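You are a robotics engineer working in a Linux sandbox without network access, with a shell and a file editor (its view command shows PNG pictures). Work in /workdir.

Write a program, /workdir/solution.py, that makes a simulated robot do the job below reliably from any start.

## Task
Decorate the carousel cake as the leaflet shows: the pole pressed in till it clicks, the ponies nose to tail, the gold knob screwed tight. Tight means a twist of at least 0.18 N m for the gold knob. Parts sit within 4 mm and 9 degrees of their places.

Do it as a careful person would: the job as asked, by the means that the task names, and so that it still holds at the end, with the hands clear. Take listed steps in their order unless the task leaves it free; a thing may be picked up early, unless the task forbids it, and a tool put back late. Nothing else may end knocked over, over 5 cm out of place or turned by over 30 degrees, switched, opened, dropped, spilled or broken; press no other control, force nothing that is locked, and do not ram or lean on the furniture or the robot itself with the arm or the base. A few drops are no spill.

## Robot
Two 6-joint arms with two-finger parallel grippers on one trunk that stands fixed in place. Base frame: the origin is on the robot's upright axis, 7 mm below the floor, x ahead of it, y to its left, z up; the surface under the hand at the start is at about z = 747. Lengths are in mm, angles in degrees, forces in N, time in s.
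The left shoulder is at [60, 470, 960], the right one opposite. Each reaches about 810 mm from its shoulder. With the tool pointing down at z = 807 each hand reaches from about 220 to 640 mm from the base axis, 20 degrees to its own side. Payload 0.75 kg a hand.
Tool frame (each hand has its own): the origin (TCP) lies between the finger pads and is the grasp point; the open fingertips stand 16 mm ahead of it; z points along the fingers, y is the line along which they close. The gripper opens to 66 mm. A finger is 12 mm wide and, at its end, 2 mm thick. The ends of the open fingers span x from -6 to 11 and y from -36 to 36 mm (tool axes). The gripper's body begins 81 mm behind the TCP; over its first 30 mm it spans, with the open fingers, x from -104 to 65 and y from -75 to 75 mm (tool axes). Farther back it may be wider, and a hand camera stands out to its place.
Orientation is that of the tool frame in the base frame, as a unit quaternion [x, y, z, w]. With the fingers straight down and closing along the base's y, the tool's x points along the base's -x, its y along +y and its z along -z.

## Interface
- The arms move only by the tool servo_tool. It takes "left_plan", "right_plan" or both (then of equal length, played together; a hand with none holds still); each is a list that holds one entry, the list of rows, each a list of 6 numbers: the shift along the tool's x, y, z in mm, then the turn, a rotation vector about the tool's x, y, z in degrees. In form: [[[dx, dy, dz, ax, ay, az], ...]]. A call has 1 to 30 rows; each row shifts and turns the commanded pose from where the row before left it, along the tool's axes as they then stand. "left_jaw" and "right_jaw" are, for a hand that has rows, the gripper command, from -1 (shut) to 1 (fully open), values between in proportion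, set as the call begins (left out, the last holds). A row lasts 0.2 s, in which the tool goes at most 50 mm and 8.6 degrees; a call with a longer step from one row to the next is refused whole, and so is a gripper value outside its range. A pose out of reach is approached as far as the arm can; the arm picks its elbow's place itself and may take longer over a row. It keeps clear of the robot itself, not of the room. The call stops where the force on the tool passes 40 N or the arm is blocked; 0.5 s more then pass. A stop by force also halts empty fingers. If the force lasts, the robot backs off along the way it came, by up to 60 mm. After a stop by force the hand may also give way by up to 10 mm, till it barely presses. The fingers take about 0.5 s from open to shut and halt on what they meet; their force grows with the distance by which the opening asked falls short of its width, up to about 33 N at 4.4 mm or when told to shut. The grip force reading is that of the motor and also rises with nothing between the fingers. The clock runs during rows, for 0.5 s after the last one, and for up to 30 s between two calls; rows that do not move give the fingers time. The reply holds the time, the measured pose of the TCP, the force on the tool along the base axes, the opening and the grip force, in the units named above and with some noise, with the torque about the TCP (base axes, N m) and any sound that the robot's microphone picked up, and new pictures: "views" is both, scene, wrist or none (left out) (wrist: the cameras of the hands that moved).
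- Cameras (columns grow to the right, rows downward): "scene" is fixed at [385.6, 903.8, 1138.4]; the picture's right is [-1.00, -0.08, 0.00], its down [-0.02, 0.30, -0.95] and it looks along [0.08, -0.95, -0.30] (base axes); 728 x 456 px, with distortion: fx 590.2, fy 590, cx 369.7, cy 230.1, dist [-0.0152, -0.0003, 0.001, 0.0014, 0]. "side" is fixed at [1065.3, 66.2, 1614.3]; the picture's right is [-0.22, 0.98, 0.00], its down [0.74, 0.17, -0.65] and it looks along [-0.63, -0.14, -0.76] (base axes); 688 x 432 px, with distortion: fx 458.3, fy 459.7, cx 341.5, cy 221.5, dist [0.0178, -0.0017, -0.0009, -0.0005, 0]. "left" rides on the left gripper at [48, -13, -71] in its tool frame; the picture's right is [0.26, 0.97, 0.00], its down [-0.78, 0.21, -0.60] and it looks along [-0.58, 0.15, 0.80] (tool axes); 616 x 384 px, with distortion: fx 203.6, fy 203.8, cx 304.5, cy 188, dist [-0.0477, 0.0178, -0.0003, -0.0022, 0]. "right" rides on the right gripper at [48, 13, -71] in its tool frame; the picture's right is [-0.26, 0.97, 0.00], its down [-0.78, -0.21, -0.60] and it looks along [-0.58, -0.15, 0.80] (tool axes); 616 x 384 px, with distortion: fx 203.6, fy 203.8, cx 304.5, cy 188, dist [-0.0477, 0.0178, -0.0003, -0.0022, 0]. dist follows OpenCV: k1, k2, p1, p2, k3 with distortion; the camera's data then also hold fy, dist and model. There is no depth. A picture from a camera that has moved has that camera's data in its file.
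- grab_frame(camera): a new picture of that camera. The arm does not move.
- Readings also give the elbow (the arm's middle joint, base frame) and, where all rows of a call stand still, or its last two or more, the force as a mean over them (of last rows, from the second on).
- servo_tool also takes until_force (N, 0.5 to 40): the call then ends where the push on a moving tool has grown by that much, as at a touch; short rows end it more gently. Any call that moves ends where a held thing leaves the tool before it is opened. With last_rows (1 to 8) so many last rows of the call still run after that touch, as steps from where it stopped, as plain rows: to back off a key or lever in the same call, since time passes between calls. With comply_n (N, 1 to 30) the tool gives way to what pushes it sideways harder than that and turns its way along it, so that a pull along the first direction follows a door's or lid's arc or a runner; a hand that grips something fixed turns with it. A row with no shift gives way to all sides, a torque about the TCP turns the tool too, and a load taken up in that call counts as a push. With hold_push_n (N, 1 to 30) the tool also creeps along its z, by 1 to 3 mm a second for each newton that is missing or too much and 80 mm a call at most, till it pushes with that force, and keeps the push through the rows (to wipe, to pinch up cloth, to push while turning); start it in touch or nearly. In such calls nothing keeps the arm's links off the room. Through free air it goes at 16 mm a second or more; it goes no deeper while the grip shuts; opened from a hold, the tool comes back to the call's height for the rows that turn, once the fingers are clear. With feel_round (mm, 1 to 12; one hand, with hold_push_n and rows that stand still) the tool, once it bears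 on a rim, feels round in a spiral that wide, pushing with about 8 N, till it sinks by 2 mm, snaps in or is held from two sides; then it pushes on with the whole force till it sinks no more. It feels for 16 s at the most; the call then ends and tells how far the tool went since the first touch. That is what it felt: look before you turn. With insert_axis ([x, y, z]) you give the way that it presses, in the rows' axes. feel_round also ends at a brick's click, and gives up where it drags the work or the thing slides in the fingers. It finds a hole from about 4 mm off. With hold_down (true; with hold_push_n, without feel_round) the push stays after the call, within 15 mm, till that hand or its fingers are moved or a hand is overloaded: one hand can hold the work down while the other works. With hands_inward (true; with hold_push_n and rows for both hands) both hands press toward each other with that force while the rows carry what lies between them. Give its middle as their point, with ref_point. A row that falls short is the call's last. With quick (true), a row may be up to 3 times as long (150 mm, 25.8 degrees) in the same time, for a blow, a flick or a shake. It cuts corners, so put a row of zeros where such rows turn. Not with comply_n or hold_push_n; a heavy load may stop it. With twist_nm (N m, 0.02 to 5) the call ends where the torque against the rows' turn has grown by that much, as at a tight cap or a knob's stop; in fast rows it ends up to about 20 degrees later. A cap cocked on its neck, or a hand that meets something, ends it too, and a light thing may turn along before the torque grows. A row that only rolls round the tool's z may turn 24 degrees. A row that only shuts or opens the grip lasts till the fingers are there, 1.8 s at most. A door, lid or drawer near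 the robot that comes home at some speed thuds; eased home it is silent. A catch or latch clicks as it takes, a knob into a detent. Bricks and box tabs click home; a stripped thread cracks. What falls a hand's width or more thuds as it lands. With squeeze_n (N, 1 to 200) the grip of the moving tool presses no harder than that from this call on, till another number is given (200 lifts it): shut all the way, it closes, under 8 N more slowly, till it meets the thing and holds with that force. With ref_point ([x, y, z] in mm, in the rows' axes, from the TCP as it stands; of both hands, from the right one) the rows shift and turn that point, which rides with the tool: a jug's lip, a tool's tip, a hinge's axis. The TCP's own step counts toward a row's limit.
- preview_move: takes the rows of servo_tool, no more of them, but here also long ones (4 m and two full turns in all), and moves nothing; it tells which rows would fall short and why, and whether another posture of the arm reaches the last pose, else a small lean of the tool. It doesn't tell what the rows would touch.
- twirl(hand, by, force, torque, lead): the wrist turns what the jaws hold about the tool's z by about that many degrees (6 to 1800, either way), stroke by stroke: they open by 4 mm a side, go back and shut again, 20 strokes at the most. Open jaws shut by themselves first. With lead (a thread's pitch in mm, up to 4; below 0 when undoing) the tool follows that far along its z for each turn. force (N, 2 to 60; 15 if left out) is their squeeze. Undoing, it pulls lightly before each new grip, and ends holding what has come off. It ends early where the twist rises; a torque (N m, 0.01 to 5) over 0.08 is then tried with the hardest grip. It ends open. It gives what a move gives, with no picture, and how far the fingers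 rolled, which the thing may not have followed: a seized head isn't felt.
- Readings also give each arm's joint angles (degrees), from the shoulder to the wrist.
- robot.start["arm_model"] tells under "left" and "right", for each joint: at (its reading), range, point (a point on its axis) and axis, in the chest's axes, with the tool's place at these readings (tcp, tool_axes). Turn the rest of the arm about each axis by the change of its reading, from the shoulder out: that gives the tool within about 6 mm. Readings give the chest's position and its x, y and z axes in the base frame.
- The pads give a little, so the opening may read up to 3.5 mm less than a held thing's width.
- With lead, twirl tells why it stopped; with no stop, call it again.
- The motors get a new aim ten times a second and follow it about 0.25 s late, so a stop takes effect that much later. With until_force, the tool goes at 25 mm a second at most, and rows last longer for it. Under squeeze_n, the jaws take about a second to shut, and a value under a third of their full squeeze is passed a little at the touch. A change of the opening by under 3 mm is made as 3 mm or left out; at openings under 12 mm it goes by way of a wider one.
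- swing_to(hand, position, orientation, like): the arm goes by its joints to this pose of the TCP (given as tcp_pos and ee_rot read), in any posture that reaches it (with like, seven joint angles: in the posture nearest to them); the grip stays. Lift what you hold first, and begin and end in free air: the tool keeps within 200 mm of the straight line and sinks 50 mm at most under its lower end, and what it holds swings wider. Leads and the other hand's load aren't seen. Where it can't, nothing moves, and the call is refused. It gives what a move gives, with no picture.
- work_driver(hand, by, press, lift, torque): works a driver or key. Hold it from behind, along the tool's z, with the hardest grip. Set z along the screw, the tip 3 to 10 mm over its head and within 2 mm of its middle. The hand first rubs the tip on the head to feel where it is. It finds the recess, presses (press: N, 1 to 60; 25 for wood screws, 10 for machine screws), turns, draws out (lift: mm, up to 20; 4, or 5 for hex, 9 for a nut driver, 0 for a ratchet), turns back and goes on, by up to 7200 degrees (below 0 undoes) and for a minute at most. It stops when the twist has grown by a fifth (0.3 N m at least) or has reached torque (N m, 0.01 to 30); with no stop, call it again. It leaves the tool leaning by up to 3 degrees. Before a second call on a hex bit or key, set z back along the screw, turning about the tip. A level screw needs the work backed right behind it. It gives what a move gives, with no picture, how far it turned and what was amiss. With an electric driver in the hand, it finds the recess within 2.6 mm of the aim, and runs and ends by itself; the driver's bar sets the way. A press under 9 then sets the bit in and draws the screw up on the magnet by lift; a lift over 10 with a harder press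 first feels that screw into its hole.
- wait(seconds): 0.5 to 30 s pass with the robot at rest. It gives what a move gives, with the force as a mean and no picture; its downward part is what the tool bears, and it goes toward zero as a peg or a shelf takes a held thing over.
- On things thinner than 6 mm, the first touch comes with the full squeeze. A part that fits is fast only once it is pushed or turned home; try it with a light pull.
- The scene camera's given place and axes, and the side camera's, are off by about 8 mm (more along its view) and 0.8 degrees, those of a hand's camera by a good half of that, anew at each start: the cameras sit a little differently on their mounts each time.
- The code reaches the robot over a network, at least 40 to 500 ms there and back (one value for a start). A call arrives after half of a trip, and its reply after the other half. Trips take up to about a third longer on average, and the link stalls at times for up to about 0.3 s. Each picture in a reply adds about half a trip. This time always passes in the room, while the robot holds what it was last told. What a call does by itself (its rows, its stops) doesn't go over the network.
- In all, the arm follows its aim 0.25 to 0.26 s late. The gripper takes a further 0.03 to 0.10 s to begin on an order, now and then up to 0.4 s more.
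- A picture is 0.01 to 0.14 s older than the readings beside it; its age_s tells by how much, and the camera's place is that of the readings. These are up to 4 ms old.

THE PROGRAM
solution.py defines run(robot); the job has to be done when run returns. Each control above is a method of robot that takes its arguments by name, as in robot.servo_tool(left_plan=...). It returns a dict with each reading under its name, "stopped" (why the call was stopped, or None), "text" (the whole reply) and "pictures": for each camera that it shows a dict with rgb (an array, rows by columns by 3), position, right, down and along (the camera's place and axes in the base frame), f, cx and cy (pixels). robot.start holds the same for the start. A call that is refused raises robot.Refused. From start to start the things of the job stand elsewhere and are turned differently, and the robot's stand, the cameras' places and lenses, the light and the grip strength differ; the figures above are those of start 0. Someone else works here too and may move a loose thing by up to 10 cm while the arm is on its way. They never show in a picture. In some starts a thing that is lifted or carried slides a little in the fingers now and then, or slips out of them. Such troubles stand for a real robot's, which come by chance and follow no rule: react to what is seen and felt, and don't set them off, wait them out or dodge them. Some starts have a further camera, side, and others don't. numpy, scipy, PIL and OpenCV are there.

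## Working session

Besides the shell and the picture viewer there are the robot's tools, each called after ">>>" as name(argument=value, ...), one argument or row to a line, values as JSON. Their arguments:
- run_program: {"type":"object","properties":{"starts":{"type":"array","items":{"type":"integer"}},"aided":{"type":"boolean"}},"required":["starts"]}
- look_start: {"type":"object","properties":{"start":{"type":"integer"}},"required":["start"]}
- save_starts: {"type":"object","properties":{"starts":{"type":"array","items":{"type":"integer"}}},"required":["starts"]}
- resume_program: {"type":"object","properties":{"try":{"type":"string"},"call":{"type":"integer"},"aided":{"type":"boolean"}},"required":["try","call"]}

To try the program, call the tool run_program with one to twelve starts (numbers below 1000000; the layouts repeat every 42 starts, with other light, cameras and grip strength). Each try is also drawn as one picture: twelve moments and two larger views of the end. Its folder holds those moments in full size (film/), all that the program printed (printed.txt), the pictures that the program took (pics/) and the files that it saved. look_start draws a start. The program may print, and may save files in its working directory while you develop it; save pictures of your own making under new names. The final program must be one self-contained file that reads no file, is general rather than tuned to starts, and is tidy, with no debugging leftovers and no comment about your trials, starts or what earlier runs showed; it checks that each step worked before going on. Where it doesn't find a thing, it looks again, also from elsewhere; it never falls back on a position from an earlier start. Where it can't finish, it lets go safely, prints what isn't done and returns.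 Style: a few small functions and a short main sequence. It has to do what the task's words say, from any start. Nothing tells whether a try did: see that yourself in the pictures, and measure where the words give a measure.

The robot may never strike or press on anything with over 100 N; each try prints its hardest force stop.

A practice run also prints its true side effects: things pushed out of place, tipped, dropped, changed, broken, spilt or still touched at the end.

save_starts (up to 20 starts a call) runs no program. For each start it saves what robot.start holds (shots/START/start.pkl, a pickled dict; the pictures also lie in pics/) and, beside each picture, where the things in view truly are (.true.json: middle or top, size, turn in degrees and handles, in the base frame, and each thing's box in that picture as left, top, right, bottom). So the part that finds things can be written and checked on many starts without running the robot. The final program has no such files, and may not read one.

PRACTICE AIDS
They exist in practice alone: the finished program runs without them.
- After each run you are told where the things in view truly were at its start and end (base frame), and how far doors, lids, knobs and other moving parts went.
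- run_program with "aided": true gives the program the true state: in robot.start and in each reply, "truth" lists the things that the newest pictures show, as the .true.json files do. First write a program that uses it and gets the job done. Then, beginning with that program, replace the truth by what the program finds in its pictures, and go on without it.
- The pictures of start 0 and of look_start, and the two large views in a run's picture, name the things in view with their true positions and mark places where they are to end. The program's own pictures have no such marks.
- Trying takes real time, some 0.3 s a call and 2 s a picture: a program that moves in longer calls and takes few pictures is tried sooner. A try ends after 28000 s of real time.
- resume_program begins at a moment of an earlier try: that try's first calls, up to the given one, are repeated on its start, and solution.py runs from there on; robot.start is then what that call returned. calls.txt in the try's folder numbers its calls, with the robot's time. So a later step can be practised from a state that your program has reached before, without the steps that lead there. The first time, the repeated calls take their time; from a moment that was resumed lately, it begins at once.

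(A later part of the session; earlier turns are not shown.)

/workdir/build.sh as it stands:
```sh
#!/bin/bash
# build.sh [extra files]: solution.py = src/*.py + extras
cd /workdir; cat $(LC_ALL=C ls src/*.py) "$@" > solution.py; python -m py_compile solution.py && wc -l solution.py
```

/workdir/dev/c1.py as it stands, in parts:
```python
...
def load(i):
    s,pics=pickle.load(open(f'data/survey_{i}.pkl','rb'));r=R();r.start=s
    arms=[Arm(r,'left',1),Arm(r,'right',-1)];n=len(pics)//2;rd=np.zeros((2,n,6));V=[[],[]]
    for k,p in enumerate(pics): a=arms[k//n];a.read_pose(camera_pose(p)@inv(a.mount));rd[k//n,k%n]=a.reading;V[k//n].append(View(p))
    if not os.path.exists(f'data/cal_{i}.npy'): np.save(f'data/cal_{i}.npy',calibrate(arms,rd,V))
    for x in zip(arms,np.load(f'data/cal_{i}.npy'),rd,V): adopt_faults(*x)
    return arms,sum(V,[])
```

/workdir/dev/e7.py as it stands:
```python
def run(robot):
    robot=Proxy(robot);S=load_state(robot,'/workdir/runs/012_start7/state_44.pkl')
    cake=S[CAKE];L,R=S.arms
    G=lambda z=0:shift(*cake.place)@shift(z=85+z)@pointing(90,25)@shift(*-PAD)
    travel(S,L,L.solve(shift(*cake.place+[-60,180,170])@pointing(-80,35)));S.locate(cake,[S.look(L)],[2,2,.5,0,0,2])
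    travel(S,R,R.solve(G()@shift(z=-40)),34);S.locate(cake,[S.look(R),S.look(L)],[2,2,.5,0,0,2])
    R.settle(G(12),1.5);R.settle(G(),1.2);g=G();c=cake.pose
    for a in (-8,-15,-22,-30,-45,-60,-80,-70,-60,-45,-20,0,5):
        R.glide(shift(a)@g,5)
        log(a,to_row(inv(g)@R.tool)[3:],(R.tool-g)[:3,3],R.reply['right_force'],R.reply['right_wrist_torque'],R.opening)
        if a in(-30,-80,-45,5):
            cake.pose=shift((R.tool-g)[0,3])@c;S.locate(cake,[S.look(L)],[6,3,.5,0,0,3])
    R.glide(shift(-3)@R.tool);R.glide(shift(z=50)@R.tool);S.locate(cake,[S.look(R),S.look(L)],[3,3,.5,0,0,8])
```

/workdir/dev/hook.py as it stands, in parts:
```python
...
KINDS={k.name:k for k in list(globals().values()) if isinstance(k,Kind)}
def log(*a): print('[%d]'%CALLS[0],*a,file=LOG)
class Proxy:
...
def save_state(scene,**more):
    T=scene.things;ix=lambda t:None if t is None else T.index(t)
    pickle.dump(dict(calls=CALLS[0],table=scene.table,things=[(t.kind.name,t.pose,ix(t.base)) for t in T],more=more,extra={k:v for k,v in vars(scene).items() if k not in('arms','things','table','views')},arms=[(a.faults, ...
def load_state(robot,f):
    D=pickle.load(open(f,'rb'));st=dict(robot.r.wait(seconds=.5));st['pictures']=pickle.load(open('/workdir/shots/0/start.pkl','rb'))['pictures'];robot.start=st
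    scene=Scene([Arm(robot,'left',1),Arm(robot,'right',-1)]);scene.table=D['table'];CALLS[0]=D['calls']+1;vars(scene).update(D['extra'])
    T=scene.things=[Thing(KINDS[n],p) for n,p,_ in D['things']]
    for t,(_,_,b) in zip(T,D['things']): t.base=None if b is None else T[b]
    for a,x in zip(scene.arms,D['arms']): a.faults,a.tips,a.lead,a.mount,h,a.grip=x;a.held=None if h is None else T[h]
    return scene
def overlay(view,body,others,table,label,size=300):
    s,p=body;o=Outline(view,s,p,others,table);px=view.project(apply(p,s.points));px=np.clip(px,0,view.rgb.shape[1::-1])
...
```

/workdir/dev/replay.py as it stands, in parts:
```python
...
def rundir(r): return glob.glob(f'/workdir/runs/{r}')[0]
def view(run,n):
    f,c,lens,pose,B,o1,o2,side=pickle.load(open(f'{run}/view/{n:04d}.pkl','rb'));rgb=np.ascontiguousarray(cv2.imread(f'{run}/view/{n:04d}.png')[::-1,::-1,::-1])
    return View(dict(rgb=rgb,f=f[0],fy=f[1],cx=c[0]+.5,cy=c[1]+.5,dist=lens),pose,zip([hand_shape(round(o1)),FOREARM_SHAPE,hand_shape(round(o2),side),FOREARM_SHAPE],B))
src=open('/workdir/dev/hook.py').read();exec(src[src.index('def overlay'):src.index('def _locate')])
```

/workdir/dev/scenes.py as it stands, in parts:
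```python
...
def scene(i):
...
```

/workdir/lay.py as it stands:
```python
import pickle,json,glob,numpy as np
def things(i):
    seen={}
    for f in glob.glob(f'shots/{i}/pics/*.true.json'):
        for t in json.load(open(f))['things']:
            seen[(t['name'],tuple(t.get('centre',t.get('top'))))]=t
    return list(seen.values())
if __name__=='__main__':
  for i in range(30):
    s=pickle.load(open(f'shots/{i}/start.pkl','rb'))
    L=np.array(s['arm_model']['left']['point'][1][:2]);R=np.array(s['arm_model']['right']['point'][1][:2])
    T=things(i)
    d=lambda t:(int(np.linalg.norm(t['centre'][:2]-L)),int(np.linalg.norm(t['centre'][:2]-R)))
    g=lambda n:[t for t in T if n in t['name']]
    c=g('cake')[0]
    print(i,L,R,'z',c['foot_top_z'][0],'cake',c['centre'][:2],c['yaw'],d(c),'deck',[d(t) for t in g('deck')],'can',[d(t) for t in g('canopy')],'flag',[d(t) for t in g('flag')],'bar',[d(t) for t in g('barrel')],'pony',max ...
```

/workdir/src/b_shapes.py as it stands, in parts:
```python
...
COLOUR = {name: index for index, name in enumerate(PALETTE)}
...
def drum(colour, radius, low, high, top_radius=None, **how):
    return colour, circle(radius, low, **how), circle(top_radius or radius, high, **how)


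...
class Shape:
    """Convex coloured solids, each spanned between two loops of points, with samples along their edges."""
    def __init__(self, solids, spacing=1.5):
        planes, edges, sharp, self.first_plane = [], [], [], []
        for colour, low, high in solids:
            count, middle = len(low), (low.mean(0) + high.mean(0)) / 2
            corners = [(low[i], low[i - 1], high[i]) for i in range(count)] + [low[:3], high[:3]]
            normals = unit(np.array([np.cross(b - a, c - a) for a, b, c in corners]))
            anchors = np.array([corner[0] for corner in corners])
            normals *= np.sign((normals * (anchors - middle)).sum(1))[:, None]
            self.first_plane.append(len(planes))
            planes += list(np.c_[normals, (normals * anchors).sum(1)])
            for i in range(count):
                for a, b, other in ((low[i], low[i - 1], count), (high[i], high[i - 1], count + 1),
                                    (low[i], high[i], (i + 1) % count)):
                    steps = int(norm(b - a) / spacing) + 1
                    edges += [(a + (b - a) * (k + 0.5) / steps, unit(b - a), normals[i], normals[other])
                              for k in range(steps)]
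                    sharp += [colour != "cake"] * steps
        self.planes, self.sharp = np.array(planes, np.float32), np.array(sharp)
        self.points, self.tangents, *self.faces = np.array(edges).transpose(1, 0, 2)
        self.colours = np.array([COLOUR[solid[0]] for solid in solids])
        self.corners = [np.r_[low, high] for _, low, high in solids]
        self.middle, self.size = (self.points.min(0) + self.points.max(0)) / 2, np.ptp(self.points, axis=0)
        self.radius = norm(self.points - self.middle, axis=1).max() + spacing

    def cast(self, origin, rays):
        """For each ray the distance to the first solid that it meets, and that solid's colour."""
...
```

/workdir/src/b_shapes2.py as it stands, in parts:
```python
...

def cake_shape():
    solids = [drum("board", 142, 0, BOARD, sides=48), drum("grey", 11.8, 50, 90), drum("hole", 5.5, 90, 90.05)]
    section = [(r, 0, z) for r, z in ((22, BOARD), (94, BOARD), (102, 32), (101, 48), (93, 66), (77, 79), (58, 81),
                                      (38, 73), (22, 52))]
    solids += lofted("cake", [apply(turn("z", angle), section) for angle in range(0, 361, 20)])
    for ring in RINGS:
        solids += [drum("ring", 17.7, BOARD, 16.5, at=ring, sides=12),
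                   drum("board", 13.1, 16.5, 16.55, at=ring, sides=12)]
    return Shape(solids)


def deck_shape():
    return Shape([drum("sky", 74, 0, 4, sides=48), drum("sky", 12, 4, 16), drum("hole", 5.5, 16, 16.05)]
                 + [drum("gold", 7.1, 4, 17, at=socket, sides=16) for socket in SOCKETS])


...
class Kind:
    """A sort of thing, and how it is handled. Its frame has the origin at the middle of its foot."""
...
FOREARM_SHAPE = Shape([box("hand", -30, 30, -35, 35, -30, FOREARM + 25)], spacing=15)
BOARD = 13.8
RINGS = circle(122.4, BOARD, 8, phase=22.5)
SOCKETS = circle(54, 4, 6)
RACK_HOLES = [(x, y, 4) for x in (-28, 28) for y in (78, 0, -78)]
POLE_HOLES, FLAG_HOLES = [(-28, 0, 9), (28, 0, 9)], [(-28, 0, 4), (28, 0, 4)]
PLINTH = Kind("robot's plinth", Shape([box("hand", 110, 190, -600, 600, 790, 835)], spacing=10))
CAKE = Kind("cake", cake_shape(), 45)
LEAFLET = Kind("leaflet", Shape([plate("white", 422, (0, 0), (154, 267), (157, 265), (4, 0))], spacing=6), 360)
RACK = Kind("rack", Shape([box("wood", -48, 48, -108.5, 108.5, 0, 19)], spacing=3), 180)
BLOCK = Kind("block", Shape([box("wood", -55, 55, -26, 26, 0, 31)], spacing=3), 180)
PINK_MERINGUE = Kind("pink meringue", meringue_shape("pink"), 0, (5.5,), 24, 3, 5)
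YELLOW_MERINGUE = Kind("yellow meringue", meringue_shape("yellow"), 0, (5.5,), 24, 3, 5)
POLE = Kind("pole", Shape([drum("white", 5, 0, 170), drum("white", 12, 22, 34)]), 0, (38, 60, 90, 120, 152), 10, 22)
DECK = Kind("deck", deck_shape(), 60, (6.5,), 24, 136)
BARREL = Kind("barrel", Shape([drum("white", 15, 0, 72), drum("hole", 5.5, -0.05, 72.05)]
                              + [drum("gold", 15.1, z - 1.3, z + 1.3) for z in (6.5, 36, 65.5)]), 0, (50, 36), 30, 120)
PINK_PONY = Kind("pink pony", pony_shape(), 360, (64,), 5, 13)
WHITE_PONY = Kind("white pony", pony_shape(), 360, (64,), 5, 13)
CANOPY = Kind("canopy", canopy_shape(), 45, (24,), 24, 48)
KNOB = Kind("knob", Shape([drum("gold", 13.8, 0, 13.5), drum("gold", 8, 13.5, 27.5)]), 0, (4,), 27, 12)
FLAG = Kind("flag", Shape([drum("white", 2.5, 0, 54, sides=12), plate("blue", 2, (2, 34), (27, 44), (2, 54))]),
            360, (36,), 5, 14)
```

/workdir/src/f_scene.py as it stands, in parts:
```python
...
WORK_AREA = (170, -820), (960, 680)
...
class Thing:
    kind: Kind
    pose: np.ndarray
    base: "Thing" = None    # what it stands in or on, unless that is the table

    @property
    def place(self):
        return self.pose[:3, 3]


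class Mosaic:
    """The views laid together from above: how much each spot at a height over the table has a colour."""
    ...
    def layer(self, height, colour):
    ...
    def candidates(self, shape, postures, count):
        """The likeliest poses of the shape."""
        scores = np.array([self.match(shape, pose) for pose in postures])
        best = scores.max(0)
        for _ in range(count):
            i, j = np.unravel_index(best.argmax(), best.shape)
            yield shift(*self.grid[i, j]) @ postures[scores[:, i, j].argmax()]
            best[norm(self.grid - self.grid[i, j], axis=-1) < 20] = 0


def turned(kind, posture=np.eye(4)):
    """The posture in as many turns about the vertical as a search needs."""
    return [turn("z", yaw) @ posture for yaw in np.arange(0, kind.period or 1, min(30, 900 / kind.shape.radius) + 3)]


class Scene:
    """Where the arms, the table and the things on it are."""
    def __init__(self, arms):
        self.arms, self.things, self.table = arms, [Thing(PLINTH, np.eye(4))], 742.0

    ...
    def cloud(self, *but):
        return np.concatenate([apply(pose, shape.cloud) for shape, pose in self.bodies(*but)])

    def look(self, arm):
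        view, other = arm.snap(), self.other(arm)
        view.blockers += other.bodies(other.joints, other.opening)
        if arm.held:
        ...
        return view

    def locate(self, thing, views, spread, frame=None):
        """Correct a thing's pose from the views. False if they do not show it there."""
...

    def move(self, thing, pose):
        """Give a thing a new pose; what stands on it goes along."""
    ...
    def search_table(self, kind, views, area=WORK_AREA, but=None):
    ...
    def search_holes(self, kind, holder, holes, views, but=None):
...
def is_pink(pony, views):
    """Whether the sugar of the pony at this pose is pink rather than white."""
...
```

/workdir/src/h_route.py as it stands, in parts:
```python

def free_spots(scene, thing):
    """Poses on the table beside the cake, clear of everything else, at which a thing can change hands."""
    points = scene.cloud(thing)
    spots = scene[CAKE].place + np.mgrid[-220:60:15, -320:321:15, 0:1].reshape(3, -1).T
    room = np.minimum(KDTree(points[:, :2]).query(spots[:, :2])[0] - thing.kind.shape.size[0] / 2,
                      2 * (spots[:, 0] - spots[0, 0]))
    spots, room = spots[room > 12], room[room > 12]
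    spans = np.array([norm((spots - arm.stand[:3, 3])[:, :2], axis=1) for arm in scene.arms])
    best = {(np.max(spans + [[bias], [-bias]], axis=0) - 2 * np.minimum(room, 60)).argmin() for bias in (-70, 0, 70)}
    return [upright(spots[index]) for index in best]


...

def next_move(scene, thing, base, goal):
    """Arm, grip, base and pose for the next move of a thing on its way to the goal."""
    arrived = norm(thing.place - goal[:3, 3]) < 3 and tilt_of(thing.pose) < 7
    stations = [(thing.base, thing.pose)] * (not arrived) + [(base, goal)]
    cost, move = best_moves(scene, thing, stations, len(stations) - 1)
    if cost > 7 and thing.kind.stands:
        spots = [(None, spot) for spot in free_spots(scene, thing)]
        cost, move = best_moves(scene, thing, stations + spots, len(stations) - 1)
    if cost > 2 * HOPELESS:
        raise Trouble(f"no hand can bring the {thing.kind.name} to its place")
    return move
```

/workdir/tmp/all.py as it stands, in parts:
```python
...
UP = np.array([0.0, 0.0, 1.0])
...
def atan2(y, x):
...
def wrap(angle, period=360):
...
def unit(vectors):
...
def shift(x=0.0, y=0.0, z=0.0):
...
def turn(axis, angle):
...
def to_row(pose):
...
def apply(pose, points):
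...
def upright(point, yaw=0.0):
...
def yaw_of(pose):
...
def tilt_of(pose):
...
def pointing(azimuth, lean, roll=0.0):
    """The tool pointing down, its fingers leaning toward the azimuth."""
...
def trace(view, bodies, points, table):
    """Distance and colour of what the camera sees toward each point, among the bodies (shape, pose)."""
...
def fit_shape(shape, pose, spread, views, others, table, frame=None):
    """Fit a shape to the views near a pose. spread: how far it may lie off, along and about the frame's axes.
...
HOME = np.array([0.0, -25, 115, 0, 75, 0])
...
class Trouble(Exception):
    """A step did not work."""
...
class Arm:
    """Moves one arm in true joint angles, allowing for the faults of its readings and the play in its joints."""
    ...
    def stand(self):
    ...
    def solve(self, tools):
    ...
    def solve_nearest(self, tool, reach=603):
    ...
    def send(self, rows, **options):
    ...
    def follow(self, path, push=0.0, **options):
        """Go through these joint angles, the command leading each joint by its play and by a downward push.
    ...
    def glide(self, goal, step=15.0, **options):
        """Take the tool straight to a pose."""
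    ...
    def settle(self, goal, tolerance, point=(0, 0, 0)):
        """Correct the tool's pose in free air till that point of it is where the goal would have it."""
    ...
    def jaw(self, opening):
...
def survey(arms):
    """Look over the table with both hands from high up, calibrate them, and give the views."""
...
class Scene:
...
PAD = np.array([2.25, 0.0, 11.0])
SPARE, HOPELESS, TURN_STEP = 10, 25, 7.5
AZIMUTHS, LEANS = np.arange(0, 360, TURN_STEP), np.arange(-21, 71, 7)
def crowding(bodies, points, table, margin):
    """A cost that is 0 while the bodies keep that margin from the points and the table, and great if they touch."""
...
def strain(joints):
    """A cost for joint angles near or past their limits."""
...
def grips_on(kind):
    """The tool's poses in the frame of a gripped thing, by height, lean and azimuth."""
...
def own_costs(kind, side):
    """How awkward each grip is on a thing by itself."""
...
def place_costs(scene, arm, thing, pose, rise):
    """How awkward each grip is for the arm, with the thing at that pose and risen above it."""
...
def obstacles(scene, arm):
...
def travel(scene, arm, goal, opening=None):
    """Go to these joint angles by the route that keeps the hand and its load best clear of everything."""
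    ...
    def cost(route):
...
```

View /workdir/tmp/a.png

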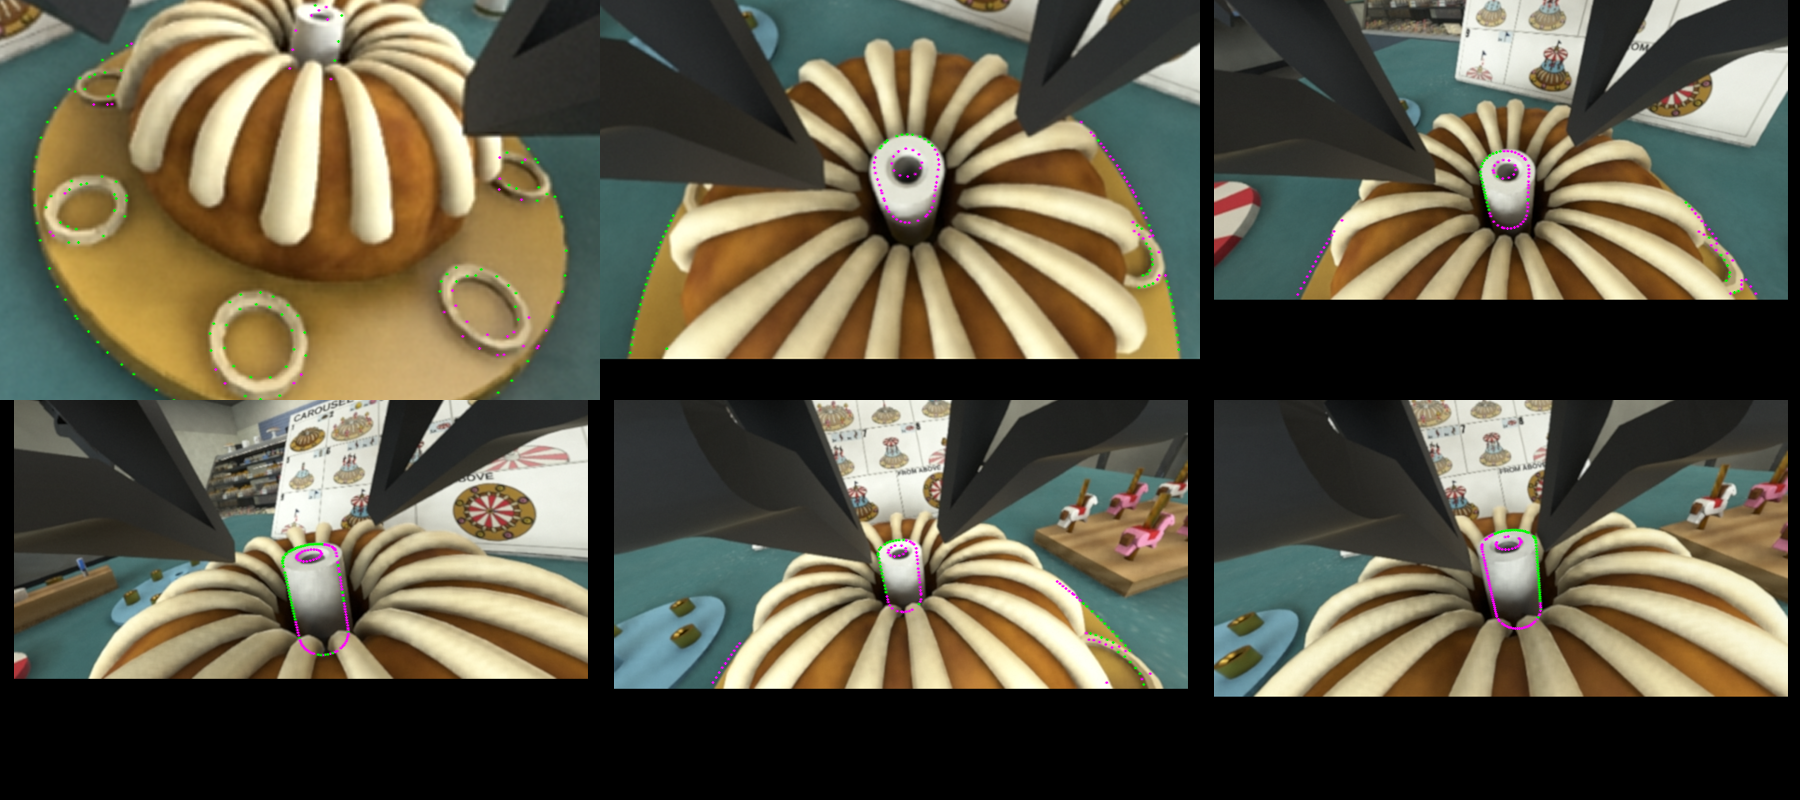

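```bash
cd /workdir && python - <<'E'
from dev.ed import sub
sub('src/b_shapes.py',"planes, edges, sharp, self.first_plane = [], [], [], []","planes, edges, self.first_plane = [], [], []")
sub('src/b_shapes.py','''                    sharp += [colour != "cake"] * steps\n''','')
sub('src/b_shapes.py',"np.array(planes, np.float32), np.array(sharp)","np.array(planes, np.float32), np.ones(len(edges), bool)")
sub('src/b_shapes2.py','drum("grey", 11.8, 50, 90), drum("hole", 5.5, 90, 90.05)]','drum("grey", 13, 40, 90)]')
sub('src/b_shapes2.py','''(102, 32), (101, 48), (93, 66), (77, 79), (58, 81),
                                      (38, 73)''','''(104, 30), (104, 50), (96, 68), (79, 81), (58, 83),
                                      (38, 74)''')
sub('src/b_shapes2.py','''16.55, at=ring, sides=12)]
    return Shape(solids)''','''16.55, at=ring, sides=12)]
    shape = Shape(solids)
    radii = norm(shape.points[:, :2], axis=1)
    shape.sharp = (radii > 105) | (radii < 20) & (shape.points[:, 2] > 65)   # the sponge has no exact outline
    return shape''')
E
python - <<'E'
import sys;sys.path.insert(0,'/workdir')
from dev.replay import *
run=rundir('012*');D=pickle.load(open(run+'/state_44.pkl','rb'));T=[(KINDS[n].shape,p) for n,p,_ in D['things']];P=[]
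src=open('src/b_shapes2.py').read();src=src[src.index('def cake_shape'):src.index('def deck_shape')]
V=[view(run,n) for n in (46,48,50,52,54,67)]
for r,h in ((12.5,90),(13,90),(13.5,90),(13,89),(13,91),(13,92)):
    exec(src.replace('13, 40, 90',f'{r},40,{h}'));s=cake_shape();print(r,h,end=' ')
    for v in [[v] for v in V]+[V]:
        p,seen=fit_shape(s,T[0][1],[2,2,.5,0,0,2],v,T[1:],D['table']);print('%.2f'%seen,(p-T[0][1])[:3,3].round(1),end=' ')
    print()
E
```

```text
12.5 90 0.79 [ 0.3  0.4 -0.2] 0.66 [ 1.5  0.7 -1.6] 0.48 [-0.3 -0.7  0.5] 0.95 [-1.  -1.2  1.1] 0.42 [ 1.9 -0.3 -1.2] 0.92 [-1.6  0.   0.6] 0.46 [ 1.2  0.3 -1.1] 
13 90 0.79 [ 0.3  0.3 -0.4] 0.76 [ 0.9  0.4 -1.9] 0.73 [-0.1 -0.5 -0.1] 0.94 [ 0.4 -0.2  0.3] 0.59 [ 1.5 -0.2 -1.2] 0.92 [-0.3 -0.1 -0. ] 0.67 [ 0.9 -0.  -1.2] 
13.5 90 0.78 [ 0.4  0.3 -0.2] 0.86 [ 0.6  0.1 -1.9] 0.75 [ 0.1 -0.3 -0.4] 0.93 [ 1.9  0.9 -0.4] 0.63 [ 2.1 -0.2 -1.5] 0.93 [ 0.9 -0.1 -0.6] 0.68 [ 1.   0.1 -0.9] 
13 89 0.77 [ 0.3  0.4 -0.3] 0.68 [ 1.4  0.7 -1.7] 0.62 [ 1.2  0.3 -0.7] 0.94 [1.  0.2 0.9] 0.53 [ 2.8 -0.3 -1.1] 0.91 [ 0.5 -0.1  0.4] 0.54 [ 1.2  0.1 -1. ] 
13 91 0.76 [ 0.4  0.4 -0.2] 0.79 [ 0.6  0.1 -2. ] 0.81 [-0.7 -0.9 -0.1] 0.95 [-0.1 -0.6 -0.3] 0.60 [ 0.6 -0.1 -1.5] 0.93 [-1.1  0.  -0.5] 0.73 [ 0.6 -0.1 -1.6] 
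13 92 0.79 [ 0.4  0.2 -0.4] 0.85 [ 0.2 -0.2 -2.1] 0.76 [-1.2 -1.2 -0.3] 0.95 [-0.6 -0.9 -0.9] 0.64 [-0.3 -0.1 -1.7] 0.90 [-1.8  0.1 -0.9] 0.81 [ 0.3 -0.2 -2.1] 
```

```bash
cd /workdir && python - <<'E'
import sys;sys.path.insert(0,'/workdir')
from dev.replay import *
run=rundir('012*');D=pickle.load(open(run+'/state_44.pkl','rb'));T=[(KINDS[n].shape,p) for n,p,_ in D['things']];P=[]
src=open('src/b_shapes2.py').read();src=src[src.index('def cake_shape'):src.index('def deck_shape')]
V=[view(run,n) for n in (46,48,50,54,52,67)];print(D['table'])
from lay import things
print([t for t in things(7) if 'cake' in t['name']])
for r,h in ((142,13.8),(142,12),(141,12),(142,10),(143,10),(141,10),(142,8),(143,8)):
    exec(src.replace('142, 0, BOARD',f'{r},0,{h}').replace('BOARD',str(h)).replace('16.5',f'{h-13.8}+16.5'));s=cake_shape();print(r,h,end=' ')
    for v in [[v] for v in V[:4]]+[V]:
        p,seen=fit_shape(s,T[0][1],[2,2,.5,0,0,2],v,T[1:],D['table']);print('%.2f'%seen,(p-T[0][1])[:3,3].round(1),end=' ')
    print()
E
```

```text
744.5863736412829
[{'name': 'carousel ring cake', 'centre': [468.0, -72.0, 791.0], 'size': [284.0, 284.0, 90.0], 'yaw': -91.0, 'tilt': 0, 'foot_top_z': [746.0, 836.0], 'box': [89, 23, 278, 197]}]
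142 13.8 0.79 [ 0.3  0.3 -0.4] 0.76 [ 0.9  0.4 -1.9] 0.73 [-0.1 -0.5 -0.1] 0.59 [ 1.5 -0.2 -1.2] 0.67 [ 0.9 -0.  -1.2] 
142 12 0.69 [0.3 0.3 0.3] 0.83 [ 0.2 -0.2 -0.6] 0.82 [-0.4 -0.7  0.3] 0.82 [ 0.5 -0.1 -0.5] 0.80 [ 0.4 -0.1 -0.3] 
141 12 0.70 [-0.   0.8  0.7] 0.91 [-0.3 -0.5  0.2] 0.91 [-0.3 -0.6  0.2] 0.84 [-0.2 -0.  -0.2] 0.81 [-0.1 -0.3  0.1] 
142 10 0.64 [0.3 0.  1. ] 0.87 [-0.5 -0.7  0.6] 0.90 [-0.2 -0.6  0.1] 0.82 [-1.1 -0.   0.4] 0.80 [-0.3 -0.4  0.5] 
143 10 0.61 [ 0.7 -0.7  0.4] 0.87 [-0.1 -0.3 -0.2] 0.82 [-0.1 -0.5 -0.1] 0.82 [ 0.  -0.1 -0.2] 0.81 [-0.  -0.3  0.2] 
141 10 0.51 [-0.1  0.3  1.2] 0.74 [-0.8 -1.   1.2] 0.90 [-0.3 -0.6  0.2] 0.83 [-1.7  0.   0.8] 0.67 [-0.5 -0.5  0.7] 
142 8 0.44 [ 0.2 -0.8  1.3] 0.80 [-0.9 -1.   1.3] 0.88 [-0.3 -0.6  0.2] 0.79 [-2.4  0.   1.2] 0.59 [-0.5 -0.5  0.7] 
143 8 0.57 [ 0.5 -1.   1. ] 0.73 [-0.6 -0.8  0.8] 0.90 [-0.3 -0.6  0.2] 0.79 [-1.7  0.   0.8] 0.65 [-0.6 -0.5  0.7] 
```

```bash
cd /workdir && python - <<'E'
from dev.ed import sub
sub('src/b_shapes2.py','BOARD = 13.8','BOARD = 12.0')
sub('src/b_shapes2.py','drum("board", 142,','drum("board", 141.5,')
sub('src/b_shapes2.py','Kind("cake", cake_shape(), 45)','Kind("cake", cake_shape(), 45, (77,), 26)')
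sub('src/f_*','''    base: "Thing" = None    # what it stands in or on, unless that is the table''','''    base: "Thing" = None    # what it stands in or on''')
sub('src/f_*','''        self.arms, self.things, self.table = arms, [Thing(PLINTH, np.eye(4))], 742.0''','''        self.arms, self.ground = arms, Thing(PLINTH, np.eye(4))
        self.things, self.table, self.spots = [self.ground], 742.0, None''')
sub('src/f_*','''def turned(kind''','''    def table_spots(self):
        """Points on the table top, well inside its edges."""
        patches = ndimage.label(ndimage.binary_opening(self.layer(0, COLOUR["table"]) > 0.4, iterations=2))[0]
        cells = np.argwhere(patches.T == np.bincount(patches[patches > 0]).argmax())
        top = cv2.fillConvexPoly(np.zeros(patches.shape, np.uint8), cv2.convexHull(cells.astype(np.int32)), 1)
        return self.grid[::3, ::3][ndimage.binary_erosion(top, iterations=8)[::3, ::3]]


def turned(kind''')
sub('src/f_*','''best[norm(self.grid - self.grid[i, j], axis=-1) < 20] = 0

''','''best[norm(self.grid - self.grid[i, j], axis=-1) < 20] = 0
''')
s=open('src/h_route.py').read()
s='''

def free_spots(scene, thing):
    """Poses on the table, clear of everything else, at which a thing can change hands."""
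    room = KDTree(scene.cloud(thing)[:, :2]).query(scene.spots[:, :2])[0] - thing.kind.shape.size[0] / 2
    spots, room = scene.spots[room > 12], room[room > 12]
'''+s[s.index('    spans = '):]
s=s.replace('def next_move(scene, thing, base, goal):','def next_move(scene, thing, base, goal, relays):').replace('''        spots = [(None, spot) for spot in free_spots(scene, thing)]
''','''        spots = [(scene.ground, spot) for spot in free_spots(scene, thing)]
        spots += [(base, base.pose @ seat) for seat in relays]
''')
open('src/h_route.py','w').write(s)
E
cat >> src/f_scene.py <<'E'


def find_things(scene, views):
    for kind in [CAKE, LEAFLET, DECK, CANOPY, RACK, BLOCK, BARREL, KNOB] + [PINK_MERINGUE, YELLOW_MERINGUE] * 4:
        pose, seen = scene.search_table(kind, views)
        scene.things.append(Thing(kind, pose, scene.ground))
        scene.table = scene[CAKE].place[2]
    for hole in RACK_HOLES:
        pose, seen = scene.search_holes(PINK_PONY, scene[RACK], [hole], views)
        scene.things.append(Thing(PINK_PONY if is_pink(pose, views) else WHITE_PONY, pose, scene[RACK]))
    for kind, holes in ((POLE, POLE_HOLES), (FLAG, FLAG_HOLES)):
        pose, seen = scene.search_holes(kind, scene[BLOCK], holes, views)
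        scene.things.append(Thing(kind, pose, scene[BLOCK]))
    scene[CAKE].pose = upright(scene[CAKE].place, wrap(yaw_of(scene[CAKE].pose), CAKE.period))
    scene.spots = Mosaic(views, [], scene.table, *WORK_AREA).table_spots()
E
cat > src/i_handle.py <<'E'


# ---------------------------------------------------------------- handling

STILL = np.zeros(6)
BACKED_OFF = shift(z=-40)


def park(scene, arm):
    if abs(arm.joints - HOME).max() > 5:
        travel(scene, arm, HOME)


def side_view(scene, arm, point, views):
    """A view of the point, from near by and from a side that the views so far leave in doubt."""
    def knowledge(eyes):
        sights = (eyes - point)[:, None]
        squares = (sights ** 2).sum(2, keepdims=True)
        return (np.eye(3) - sights * sights.transpose(0, 2, 1) / squares) / squares

    tools = np.concatenate([shift(*point) @ pointing(AZIMUTHS[::2], lean) @ shift(0.3 * distance - 48, 0, 71 - distance)
                            for lean in (10, 25, 40, 52, 64) for distance in (150, 180, 220, 280, 360)])
    joints, eyes = arm.solve(tools), (tools @ arm.mount)[:, :3, 3]
    known = knowledge(np.array([point + 900 * UP] + [view.pose[:3, 3] for view in views])).sum(0)
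    costs = np.sqrt(np.trace(inv(known + knowledge(eyes)), axis1=1, axis2=2)) / 50 + strain(joints)
    other, points, best = scene.other(arm), obstacles(scene, arm), np.inf
    bodies = scene.bodies() + other.bodies(other.joints, other.opening)
    for index in np.argsort(costs):
        if costs[index] < best:
            sight = point - eyes[index]
            hidden = any(shape.cast(apply(inv(pose), eyes[index]), unit(sight)[None] @ pose[:3, :3])[0] < norm(sight) - 15
                         for shape, pose in bodies)
            costs[index] += 5 * hidden + 8 * crowding(arm.bodies(joints[index], 66), points, scene.table, 40)
            best = min(best, costs[index])
    travel(scene, arm, joints[costs.argmin()], 66)
    return scene.look(arm)


def sits(thing, pose):
    """Whether a thing is at this pose, as nearly as the job asks."""
    error, period = inv(pose) @ thing.pose, thing.kind.period
    return norm(error[:3, 3]) < 3 and tilt_of(error) < 7 and abs(wrap(yaw_of(error), period or 1)) < 5


def reach_for(scene, arm, thing, grip):
    """Bring the open fingers round a thing, looking at it on the way."""
    park(scene, scene.other(arm))
    travel(scene, arm, arm.solve_nearest(thing.pose @ grip @ BACKED_OFF), thing.kind.width + SPARE + 2)
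    lean = 0 if thing.kind.stands else 1
    if not scene.locate(thing, [scene.look(arm)], [2, 2, 0.5, lean, lean, 3 * bool(thing.kind.period)]):
        raise Trouble(f"the {thing.kind.name} is not where it was")
    arm.settle(thing.pose @ grip @ shift(z=-20), 2.5, PAD)
    arm.settle(thing.pose @ grip, 1, PAD)


def grasp(arm, thing):
    arm.send([STILL], squeeze_n=thing.kind.squeeze, **arm.jaw(0))
    if not -4 < arm.opening - thing.kind.width < 2:
        raise Trouble(f"the fingers missed the {thing.kind.name}")
    arm.held, arm.grip = thing, inv(arm.tool) @ thing.pose


def release(scene, arm):
    thing, arm.held = arm.held, None
    scene.move(thing, arm.tool @ arm.grip)
    arm.follow([arm.joints] * 2, **arm.jaw(thing.kind.width + SPARE))


def swivel(arm, angle, **options):
    """Turn the held thing about its own axis."""
    pose = arm.tool @ arm.grip
    angles = np.linspace(0, angle, int(abs(angle) / 4) + 2)[1:]
    arm.follow([arm.solve_nearest(pose @ turn("z", part) @ inv(arm.grip)) for part in angles], **options)


def aim(scene, arm, base, mouth, helpers):
    """See where the base is and how the thing lies in the fingers, with so many views by the other hand."""
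    thing, other, views = arm.held, scene.other(arm), [scene.look(arm)]
    for _ in range(helpers):
        views.append(side_view(scene, other, (base.pose @ mouth)[:3, 3], views))
    park(scene, other)
    if base is not scene.ground:
        lean = 0 if base.kind is CAKE else 0.5
        if not scene.locate(base, views, [1.5, 1.5, 0.7, lean, lean, 1.5 * bool(base.kind.period)]):
            raise Trouble(f"the {base.kind.name} is not where it was")
    pads = upright(apply(arm.tool, PAD), yaw_of(arm.tool @ turn("z", 90)))
    if not scene.locate(thing, views, [1, 1.5, 1, 2, 1.5, 3 * bool(thing.kind.period)], pads):
        raise Trouble(f"the {thing.kind.name} is not in the fingers")
    arm.grip = inv(arm.tool) @ thing.pose


def set_down(scene, arm, base, seat):
    """Carry the held thing over its seat on the base and lower it there."""
    thing = arm.held
    depth = 0 if base is scene.ground else thing.kind.depth

    def tool_for(height):
        return base.pose @ seat @ shift(z=height) @ inv(arm.grip)

    def height():
        return (inv(base.pose @ seat) @ arm.tool @ arm.grip)[2, 3]

    arm.glide(shift(z=35) @ arm.tool, 8)
    thing.base = None
    travel(scene, arm, arm.solve_nearest(tool_for(depth + 20)))
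    for attempt in range(4):
        arm.settle(tool_for(depth + 14), 3, arm.grip[:3, 3])
        aim(scene, arm, base, seat @ shift(z=depth), 2 if depth > 5 or attempt else 0)
        arm.settle(tool_for(depth + 3), 0.7, arm.grip[:3, 3])
        arm.glide(tool_for(max(depth - 9, -0.5)), 3, push=0.1)
        if height() < max(depth - 5, 2.5):
            break
    else:
        raise Trouble(f"the {thing.kind.name} does not go into its place")
    for level in np.linspace(height(), -1, int(abs(height()) / 25) + 2)[1:]:
        arm.glide(tool_for(level), 5, push=0.1)
    thing.base = base


def bring(scene, thing, base, seat, relays=(), fasten=None):
    """Move a thing, in as many moves as it takes, till it is seen at its seat on the base."""
    for _ in range(5):
        arm, grip, holder, pose = next_move(scene, thing, base, base.pose @ seat, relays)
        stays = norm(pose[:3, 3] - thing.place) < 3
        reach_for(scene, arm, thing, grip)
        grasp(arm, thing)
        if stays:
            swivel(arm, yaw_of(inv(thing.pose) @ pose))
        else:
            set_down(scene, arm, holder, inv(holder.pose) @ pose)
        if fasten and holder is base:
            fasten(scene, arm)
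        release(scene, arm)
        arm.glide(arm.tool @ BACKED_OFF, 8)
        seen = scene.locate(thing, [scene.look(arm)], [1, 1, 1, 1.5, 1.5, 3 * bool(thing.kind.period)])
        if seen and sits(thing, base.pose @ seat):
            return
    raise Trouble(f"the {thing.kind.name} is not in its place")
E
cat > src/j_job.py <<'E'


# ---------------------------------------------------------------- the job

def spans(scene, points):
    """The level distances of the points from the two shoulders."""
    return np.array([norm((points - arm.stand[:3, 3])[..., :2], axis=-1) for arm in scene.arms])


def slide_cake(scene, cost):
    """Slide the cake, its socket caged between the open fingers, to the free place where the cost is least."""
    cake = scene[CAKE]
    ways = np.mgrid[-170:171:5, -80:81:5, 0:1].reshape(3, -1).T
    ways = ways[abs(ways[:, 1]) <= 0.6 * abs(ways[:, 0])]
    others = KDTree(scene.cloud(cake, *[thing for thing in scene.things if thing.base is cake])[:, :2])
    room = np.min([others.query((cake.place + share * ways)[:, :2])[0] for share in (0.25, 0.5, 0.75, 1)], axis=0) - 142
    way = ways[np.argmin(cost(cake.place + ways) + 20 * np.maximum(14 - room, 0) + 0.05 * norm(ways, axis=1))]
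    if norm(way) < 10:
        return
    start = upright(cake.place, atan2(way[1], way[0]))
    costs = np.array([own_costs(CAKE, arm.side) + place_costs(scene, arm, cake, start, 25)
                      + place_costs(scene, arm, cake, shift(*way) @ start, 25) for arm in scene.arms])
    costs[..., AZIMUTHS % 180 != 90] = np.inf
    number, *index = np.unravel_index(costs.argmin(), costs.shape)
    arm, grip = scene.arms[number], inv(cake.pose) @ start @ grips_on(CAKE)[tuple(index)]
    reach_for(scene, arm, cake, grip)
    for part in [*np.linspace(0 * way, way + 6 * unit(way), int(norm(way) / 20) + 2)[1:], way]:
        arm.glide(shift(*part) @ cake.pose @ grip, 5)
    scene.move(cake, shift(*way) @ cake.pose)
    arm.glide(arm.tool @ BACKED_OFF, 8)
    if not scene.locate(cake, [side_view(scene, arm, cake.place + 150 * UP, [])], [4, 4, 0.5, 0, 0, 3]):
        raise Trouble("the cake did not slide")


def set_meringues(scene):
    cake = scene[CAKE]
    home = cake.place

    def fill(rings, relays=()):
        for ring in rings:
            loose = [thing for thing in scene.things
                     if thing.kind is (YELLOW_MERINGUE, PINK_MERINGUE)[ring % 2] and thing.base is not cake]
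            meringue = min(loose, key=lambda thing: norm(thing.place - home + [200, 0, 0]))
            bring(scene, meringue, cake, shift(*RINGS[ring]), [shift(*RINGS[relay]) for relay in relays])

    fill((4, 5))
    slide_cake(scene, lambda places: sum(np.maximum(spans(scene, places + RINGS[ring]).min(0), 570) for ring in (0, 7)))
    fill((0, 7, 1, 6), relays=(2, 3))
    slide_cake(scene, lambda places: spans(scene, places).max(0) + 100 * np.maximum(norm(places - home, axis=1) - 36, 0))
    fill((2, 3))


def set_ponies(scene):
    deck = scene[DECK]
    for socket in (0, 1, 5, 2, 4, 3):
        loose = [thing for thing in scene.things
                 if thing.kind is (WHITE_PONY, PINK_PONY)[socket % 2] and thing.base is not deck]
        pony = min(loose, key=lambda thing: spans(scene, thing.place).min())
        bring(scene, pony, deck, upright(SOCKETS[socket], 60 * socket + 90))
E
python - <<'E'
import sys;sys.path.insert(0,'/workdir')
from dev.ed import sub
sub('dev/hook.py',"('arms','things','table','views')","('arms','things','table','views','ground')")
sub('dev/hook.py',"    return scene\n","    scene.ground=T[0];return scene\n")
s=open('/workdir/dev/hook.py').read()
s+='''
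def wrap_fn(name,after):
    f=globals()[name]
    def g(*a,**k):
        r=f(*a,**k);after(r,*a,**k);return r
    globals()[name]=g
wrap_fn('best_moves',lambda r,S,t,st,g:log('PLAN',t.kind.name,len(st),'cost %.1f'%r[0],r[1][0].name,'lean %.0f h %.0f'%(180-tilt_of(r[1][1]),apply(r[1][1],PAD)[2]),'from',t.place.round(),'to',r[1][2].kind.name,r[1][3][:3,3].round(),'turn %.0f'%yaw_of(inv(t.pose)@r[1][3])))
wrap_fn('bring',lambda r,S,*a,**k:save_state(S))
wrap_fn('slide_cake',lambda r,S,*a:(log('CAKE at',S[CAKE].place),save_state(S)))
wrap_fn('grasp',lambda r,a,t:log('  grasp opening',a.opening))
wrap_fn('sits',lambda r,t,p:log('  sits',r,to_row(inv(p)@t.pose)))
def _settle(self,goal,tol,point=(0,0,0)):
    c=CALLS[0];IN[0]=1;_S(self,goal,tol,point);IN[0]=0;log('  settle',tol,'calls',CALLS[0]-c,'err',apply(self.tool,point)-apply(goal,point))
_S=Arm.settle;Arm.settle=_settle;IN=[0]
def _glide(self,goal,*a,**k):
    _G(self,goal,*a,**k);p=self.grip[:3,3] if self.held else PAD
    if not IN[0]: log('  glide',k,'err',apply(self.tool,p)-apply(goal,p),'F',self.reply[self.name+'_force'],'open',self.opening)
_G=Arm.glide;Arm.glide=_glide
def _best(self,kind,*a,**k):
    r=_BF(self,kind,*a,**k);log('FOUND',kind.name,'%.2f'%r[1],r[0][:3,3],'tilt %.0f yaw %.0f'%(tilt_of(r[0]),yaw_of(r[0])));return r
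_BF=Scene.best_fit;Scene.best_fit=_best
'''
open('/workdir/dev/hook.py','w').write(s)
E
cat > dev/e8.py <<'E'
def press(scene,arm):
    save_state(scene);goal=arm.tool
    for push in (5,10,15,20,25,30):
        arm.glide(goal,push=push);log(arm.reply['text'][-300:] if 'lick' in arm.reply['text'] else '')
        if 'lick' in arm.reply['text']: break
    arm.follow([arm.joints],push=.1)
def run(robot):
    robot=Proxy(robot);S=Scene([Arm(robot,'left',1),Arm(robot,'right',-1)]);find_things(S,survey(S.arms));save_state(S)
    c=S[CAKE];m=min((t for t in S.things if t.kind is YELLOW_MERINGUE),key=lambda t:norm(t.place-c.place+[200,0,0]))
    bring(S,m,c,shift(*RINGS[4]))
    bring(S,S[POLE],c,shift(z=68),fasten=press)
    bring(S,S[DECK],S[POLE],shift(z=34)@turn('z',-yaw_of(S[POLE].pose)))
    bring(S,S[BARREL],S[POLE],shift(z=50))
    set_ponies(S)
    bring(S,S[CANOPY],S[POLE],shift(z=122))
E
./build.sh dev/hook.py dev/e8.py
```

```text
1317 solution.py
```

>>> run_program(
  starts=[7],
)

```text
start 7: the program crashed; ended at 224 s after 126 calls; force stops 0; side effects: none; picture: runs/014_start7/film.png
truly, at the start (base frame, mm): carousel ring cake middle [468.0, -72.0, 791.0], turned -91.0 degrees; carousel deck middle [496.0, 183.0, 754.0], turned -76.0 degrees; carousel barrel middle [412.0, -391.0, 782.0], turned -57.0 degrees; white sugar pony middle [543.0, -287.0, 791.0], turned -84.0 degrees; pink sugar pony middle [495.0, -371.0, 791.0], turned -84.0 degrees; white sugar pony middle [559.0, -443.0, 791.0], turned -84.0 degrees; pink sugar pony middle [551.0, -365.0, 791.0], turned -84.0 degrees; white sugar pony middle [503.0, -448.0, 791.0], turned -84.0 degrees; pink sugar pony middle [488.0, -293.0, 791.0], turned -84.0 degrees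; striped canopy middle [296.0, 185.0, 764.0], turned -86.0 degrees; blue flag middle [421.0, 304.0, 777.0], turned -93.0 degrees; pink meringue middle [347.0, -261.0, 760.0], turned -161.0 degrees; yellow meringue middle [276.0, -129.0, 760.0], turned -5.0 degrees; pink meringue middle [528.0, -550.0, 760.0], turned -118.0 degrees; yellow meringue middle [308.0, -430.0, 760.0], turned 88.0 degrees; pink meringue middle [463.0, -573.0, 760.0], turned 33.0 degrees
truly, at the end (base frame, mm): carousel ring cake middle [412.0, -122.0, 791.0], turned -106.0 degrees; carousel deck middle [496.0, 183.0, 754.0], turned -76.0 degrees; carousel barrel middle [412.0, -391.0, 782.0], turned -57.0 degrees; white sugar pony middle [543.0, -287.0, 791.0], turned -84.0 degrees; pink sugar pony middle [495.0, -371.0, 791.0], turned -84.0 degrees; white sugar pony middle [559.0, -443.0, 791.0], turned -84.0 degrees; pink sugar pony middle [551.0, -365.0, 791.0], turned -84.0 degrees; white sugar pony middle [503.0, -448.0, 791.0], turned -84.0 degrees; pink sugar pony middle [488.0, -293.0, 791.0], turned -84.0 degrees; striped canopy middle [296.0, 185.0, 764.0], turned -86.0 degrees; blue flag middle [420.0, 304.0, 777.0], turned -93.0 degrees; pink meringue middle [347.0, -261.0, 760.0], turned -161.0 degrees; yellow meringue middle [264.0, -82.0, 756.0], turned -176.0 degrees; pink meringue middle [528.0, -550.0, 760.0], turned -118.0 degrees; yellow meringue middle [308.0, -430.0, 760.0], turned 88.0 degrees; pink meringue middle [463.0, -573.0, 760.0], turned 33.0 degrees
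Traceback (most recent call last):
  File "solution.py", line 1313, in run
    bring(S,S[POLE],c,shift(z=68),fasten=press)
    ~~~~~^^^^^^^^^^^^^^^^^^^^^^^^^^^^^^^^^^^^^^
  File "solution.py", line 1286, in g
    r=f(*a,**k);after(r,*a,**k);return r
  File "solution.py", line 1166, in bring
    set_down(scene, arm, holder, inv(holder.pose) @ pose)
    ~~~~~~~~^^^^^^^^^^^^^^^^^^^^^^^^^^^^^^^^^^^^^^^^^^^^^
  File "solution.py", line 1141, in set_down
    travel(scene, arm, arm.solve_nearest(tool_for(depth + 20)))
    ~~~~~~^^^^^^^^^^^^^^^^^^^^^^^^^^^^^^^^^^^^^^^^^^^^^^^^^^^^^
  File "solution.py", line 981, in travel
    arm.sweep(min([[goal]] + routes, key=cost), **(arm.jaw(opening) if opening else {}))
    ~~~~~~~~~^^^^^^^^^^^^^^^^^^^^^^^^^^^^^^^^^^^^^^^^^^^^^^^^^^^^^^^^^^^^^^^^^^^^^^^^^^^
  File "solution.py", line 651, in sweep
    self.follow(path[1:], **options)
    ~~~~~~~~~~~^^^^^^^^^^^^^^^^^^^^^
  File "solution.py", line 640, in follow
    self.send([to_row(inv(a) @ b) for a, b in zip(poses, poses[1:])], **options)
    ~~~~~~~~~^^^^^^^^^^^^^^^^^^^^^^^^^^^^^^^^^^^^^^^^^^^^^^^^^^^^^^^^^^^^^^^^^^^
  File "solution.py", line 622, in send
    raise Trouble(f"the {self.name} arm was stopped: {self.reply['stopped']}")
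<run_path>.Trouble: the right arm was stopped: stopped in row 10 (right hand): the held thing left the tool; the commanded pose is now the measured one
```

```bash
cd /workdir; grep -v FOUND runs/014*/log.txt | cut -c1-170 | head -90
```

```text
[44] STATE saved 103s
[44] PLAN yellow meringue 2 cost 4.3 right lean 28 h 12 from [ 274. -127.  746.] to cake [ 353. -115.  757.] turn -158
[47]   locate yellow meringue 1 seen 0.86  d [ 0.79 -0.62 -0.24] dtilt 0.0 at [ 274.7  -127.32  746.19] tilt 0.0 yaw -0.0
[49]   settle 2.5 calls 2 err [ 0.1  -1.16 -0.74]
[54]   settle 1 calls 5 err [ 0.48 -0.05 -0.49]
[55]   grasp opening 22.4
[56]   glide {} err [-0.32  0.2  -0.32] F [6.1, 5.5, -5.1] open 22.4
[60]   settle 3 calls 2 err [-2.27 -0.01 -1.41]
[61]   locate cake 1 seen 0.66  d [ 0.3  -1.01 -1.31] dtilt 0.0 at [466.37 -69.84 743.56] tilt 0.0 yaw -0.6
[61]   locate yellow meringue 1 seen 0.79  d [ 1.03 -0.01 -1.68] dtilt 3.0 at [ 351.31 -114.82  770.93] tilt 2.8 yaw -157.3
[68]   settle 0.7 calls 7 err [ 0.55 -0.39 -0.23]
[69]   glide {'push': 0.1} err [0.53 1.49 2.47] F [-1.2, -0.9, 5.0] open 22.4
[70]   glide {'push': 0.1} err [0.94 1.46 1.88] F [0.0, 0.6, 5.0] open 22.4
[72]   glide {} err [1.67 2.48 1.45] F [4.8, 7.0, -5.4] open 33.7
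[73]   locate yellow meringue 1 seen 0.78  d [-0.35 -0.16 -0.28] dtilt 1.3 at [ 353.42 -114.23  756.15] tilt 1.3 yaw -157.7
[73]   sits True [   0.59    1.31    0.59    0.47    1.74 -157.08]
[73] STATE saved 141s
[73] PLAN pole 2 cost 3.2 left lean 35 h 67 from [360. 322. 753.] to cake [466. -70. 812.] turn -141
[77]   locate pole 1 seen 0.89  d [ 0.92  0.01 -0.25] dtilt 0.2 at [360.85 322.07 752.35] tilt 0.3 yaw 27.6
[79]   settle 2.5 calls 2 err [-0.11  1.75 -0.76]
[81]   settle 1 calls 2 err [-0.78  0.18 -0.64]
[82]   grasp opening 8.6
[83]   glide {} err [-1.36  1.82 -2.42] F [-0.4, 0.1, -5.9] open 8.6
[86]   settle 3 calls 1 err [ 1.75  1.12 -1.73]
[92]   locate cake 3 seen 0.84  d [-0.46  1.02  0.07] dtilt 0.0 at [465.91 -68.83 743.63] tilt 0.0 yaw -0.2
[92]   locate pole 3 seen 0.82  d [0.32 0.41 0.01] dtilt 0.6 at [468.29 -68.37 845.95] tilt 0.4 yaw -112.9
[99]   settle 0.7 calls 7 err [0.33 0.42 1.27]
[100]   glide {'push': 0.1} err [ 1.03 -2.45  0.3 ] F [0.8, -0.8, 3.1] open 8.6
[101]   glide {'push': 0.1} err [ 1.67 -3.16  2.54] F [0.8, -1.3, 7.2] open 8.6
[101] STATE saved 179s
[102]   glide {'push': 5} err [-0.07  0.15 -0.09] F [1.6, -0.9, 8.3] open 8.6
[102] 
[103]   glide {'push': 10} err [-0.39  0.66 -0.9 ] F [-5.2, 7.3, 10.8] open 8.6
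[103] 
[104]   glide {'push': 15} err [-1.66  2.12 -0.92] F [3.5, -4.5, 11.7] open 8.6
[104] 
[105] REPLY servo_tool {'heard': 'snap'} None
[105]   glide {'push': 20} err [-1.49  3.71 -1.81] F [11.7, -14.7, 16.3] open 8.6
[105] 
[106]   glide {'push': 25} err [-3.22  5.27 -6.12] F [2.4, -2.9, 21.6] open 9.2
[106] 
[107]   glide {'push': 30} err [ -7.35  11.24 -19.31] F [9.4, -12.8, 16.8] open 8.6
[107] 
[110]   glide {} err [ 0.9  -1.25 -4.49] F [11.0, -14.5, -2.5] open 20.5
[111]   locate pole 1 seen 0.53 FAILED d [-1.19 -0.88  0.07] dtilt 0.6 at [459.21 -61.65 794.03] tilt 3.3 yaw -112.7
[111] PLAN pole 2 cost 3.0 right lean 14 h 96 from [460. -61. 794.] to cake [466. -69. 812.] turn 15
[114]   locate pole 1 seen 0.72  d [ 4.31 -7.52  0.05] dtilt 2.4 at [464.71 -68.29 794.01] tilt 1.3 yaw -112.7
[116]   settle 2.5 calls 2 err [-0.04 -0.5   0.06]
[123]   settle 1 calls 7 err [0.31 3.23 5.38]
[124]   grasp opening 8.6
[125]   glide {} err [-14.22 -17.03 -33.24] F [-15.9, -15.7, -14.1] open 8.6
[126] REPLY servo_tool {'heard': 'thud, thud', 'stopped in row 10 (right hand)': 'the held thing left the tool; the commanded pose is now the measured one'} stopped in ro
```

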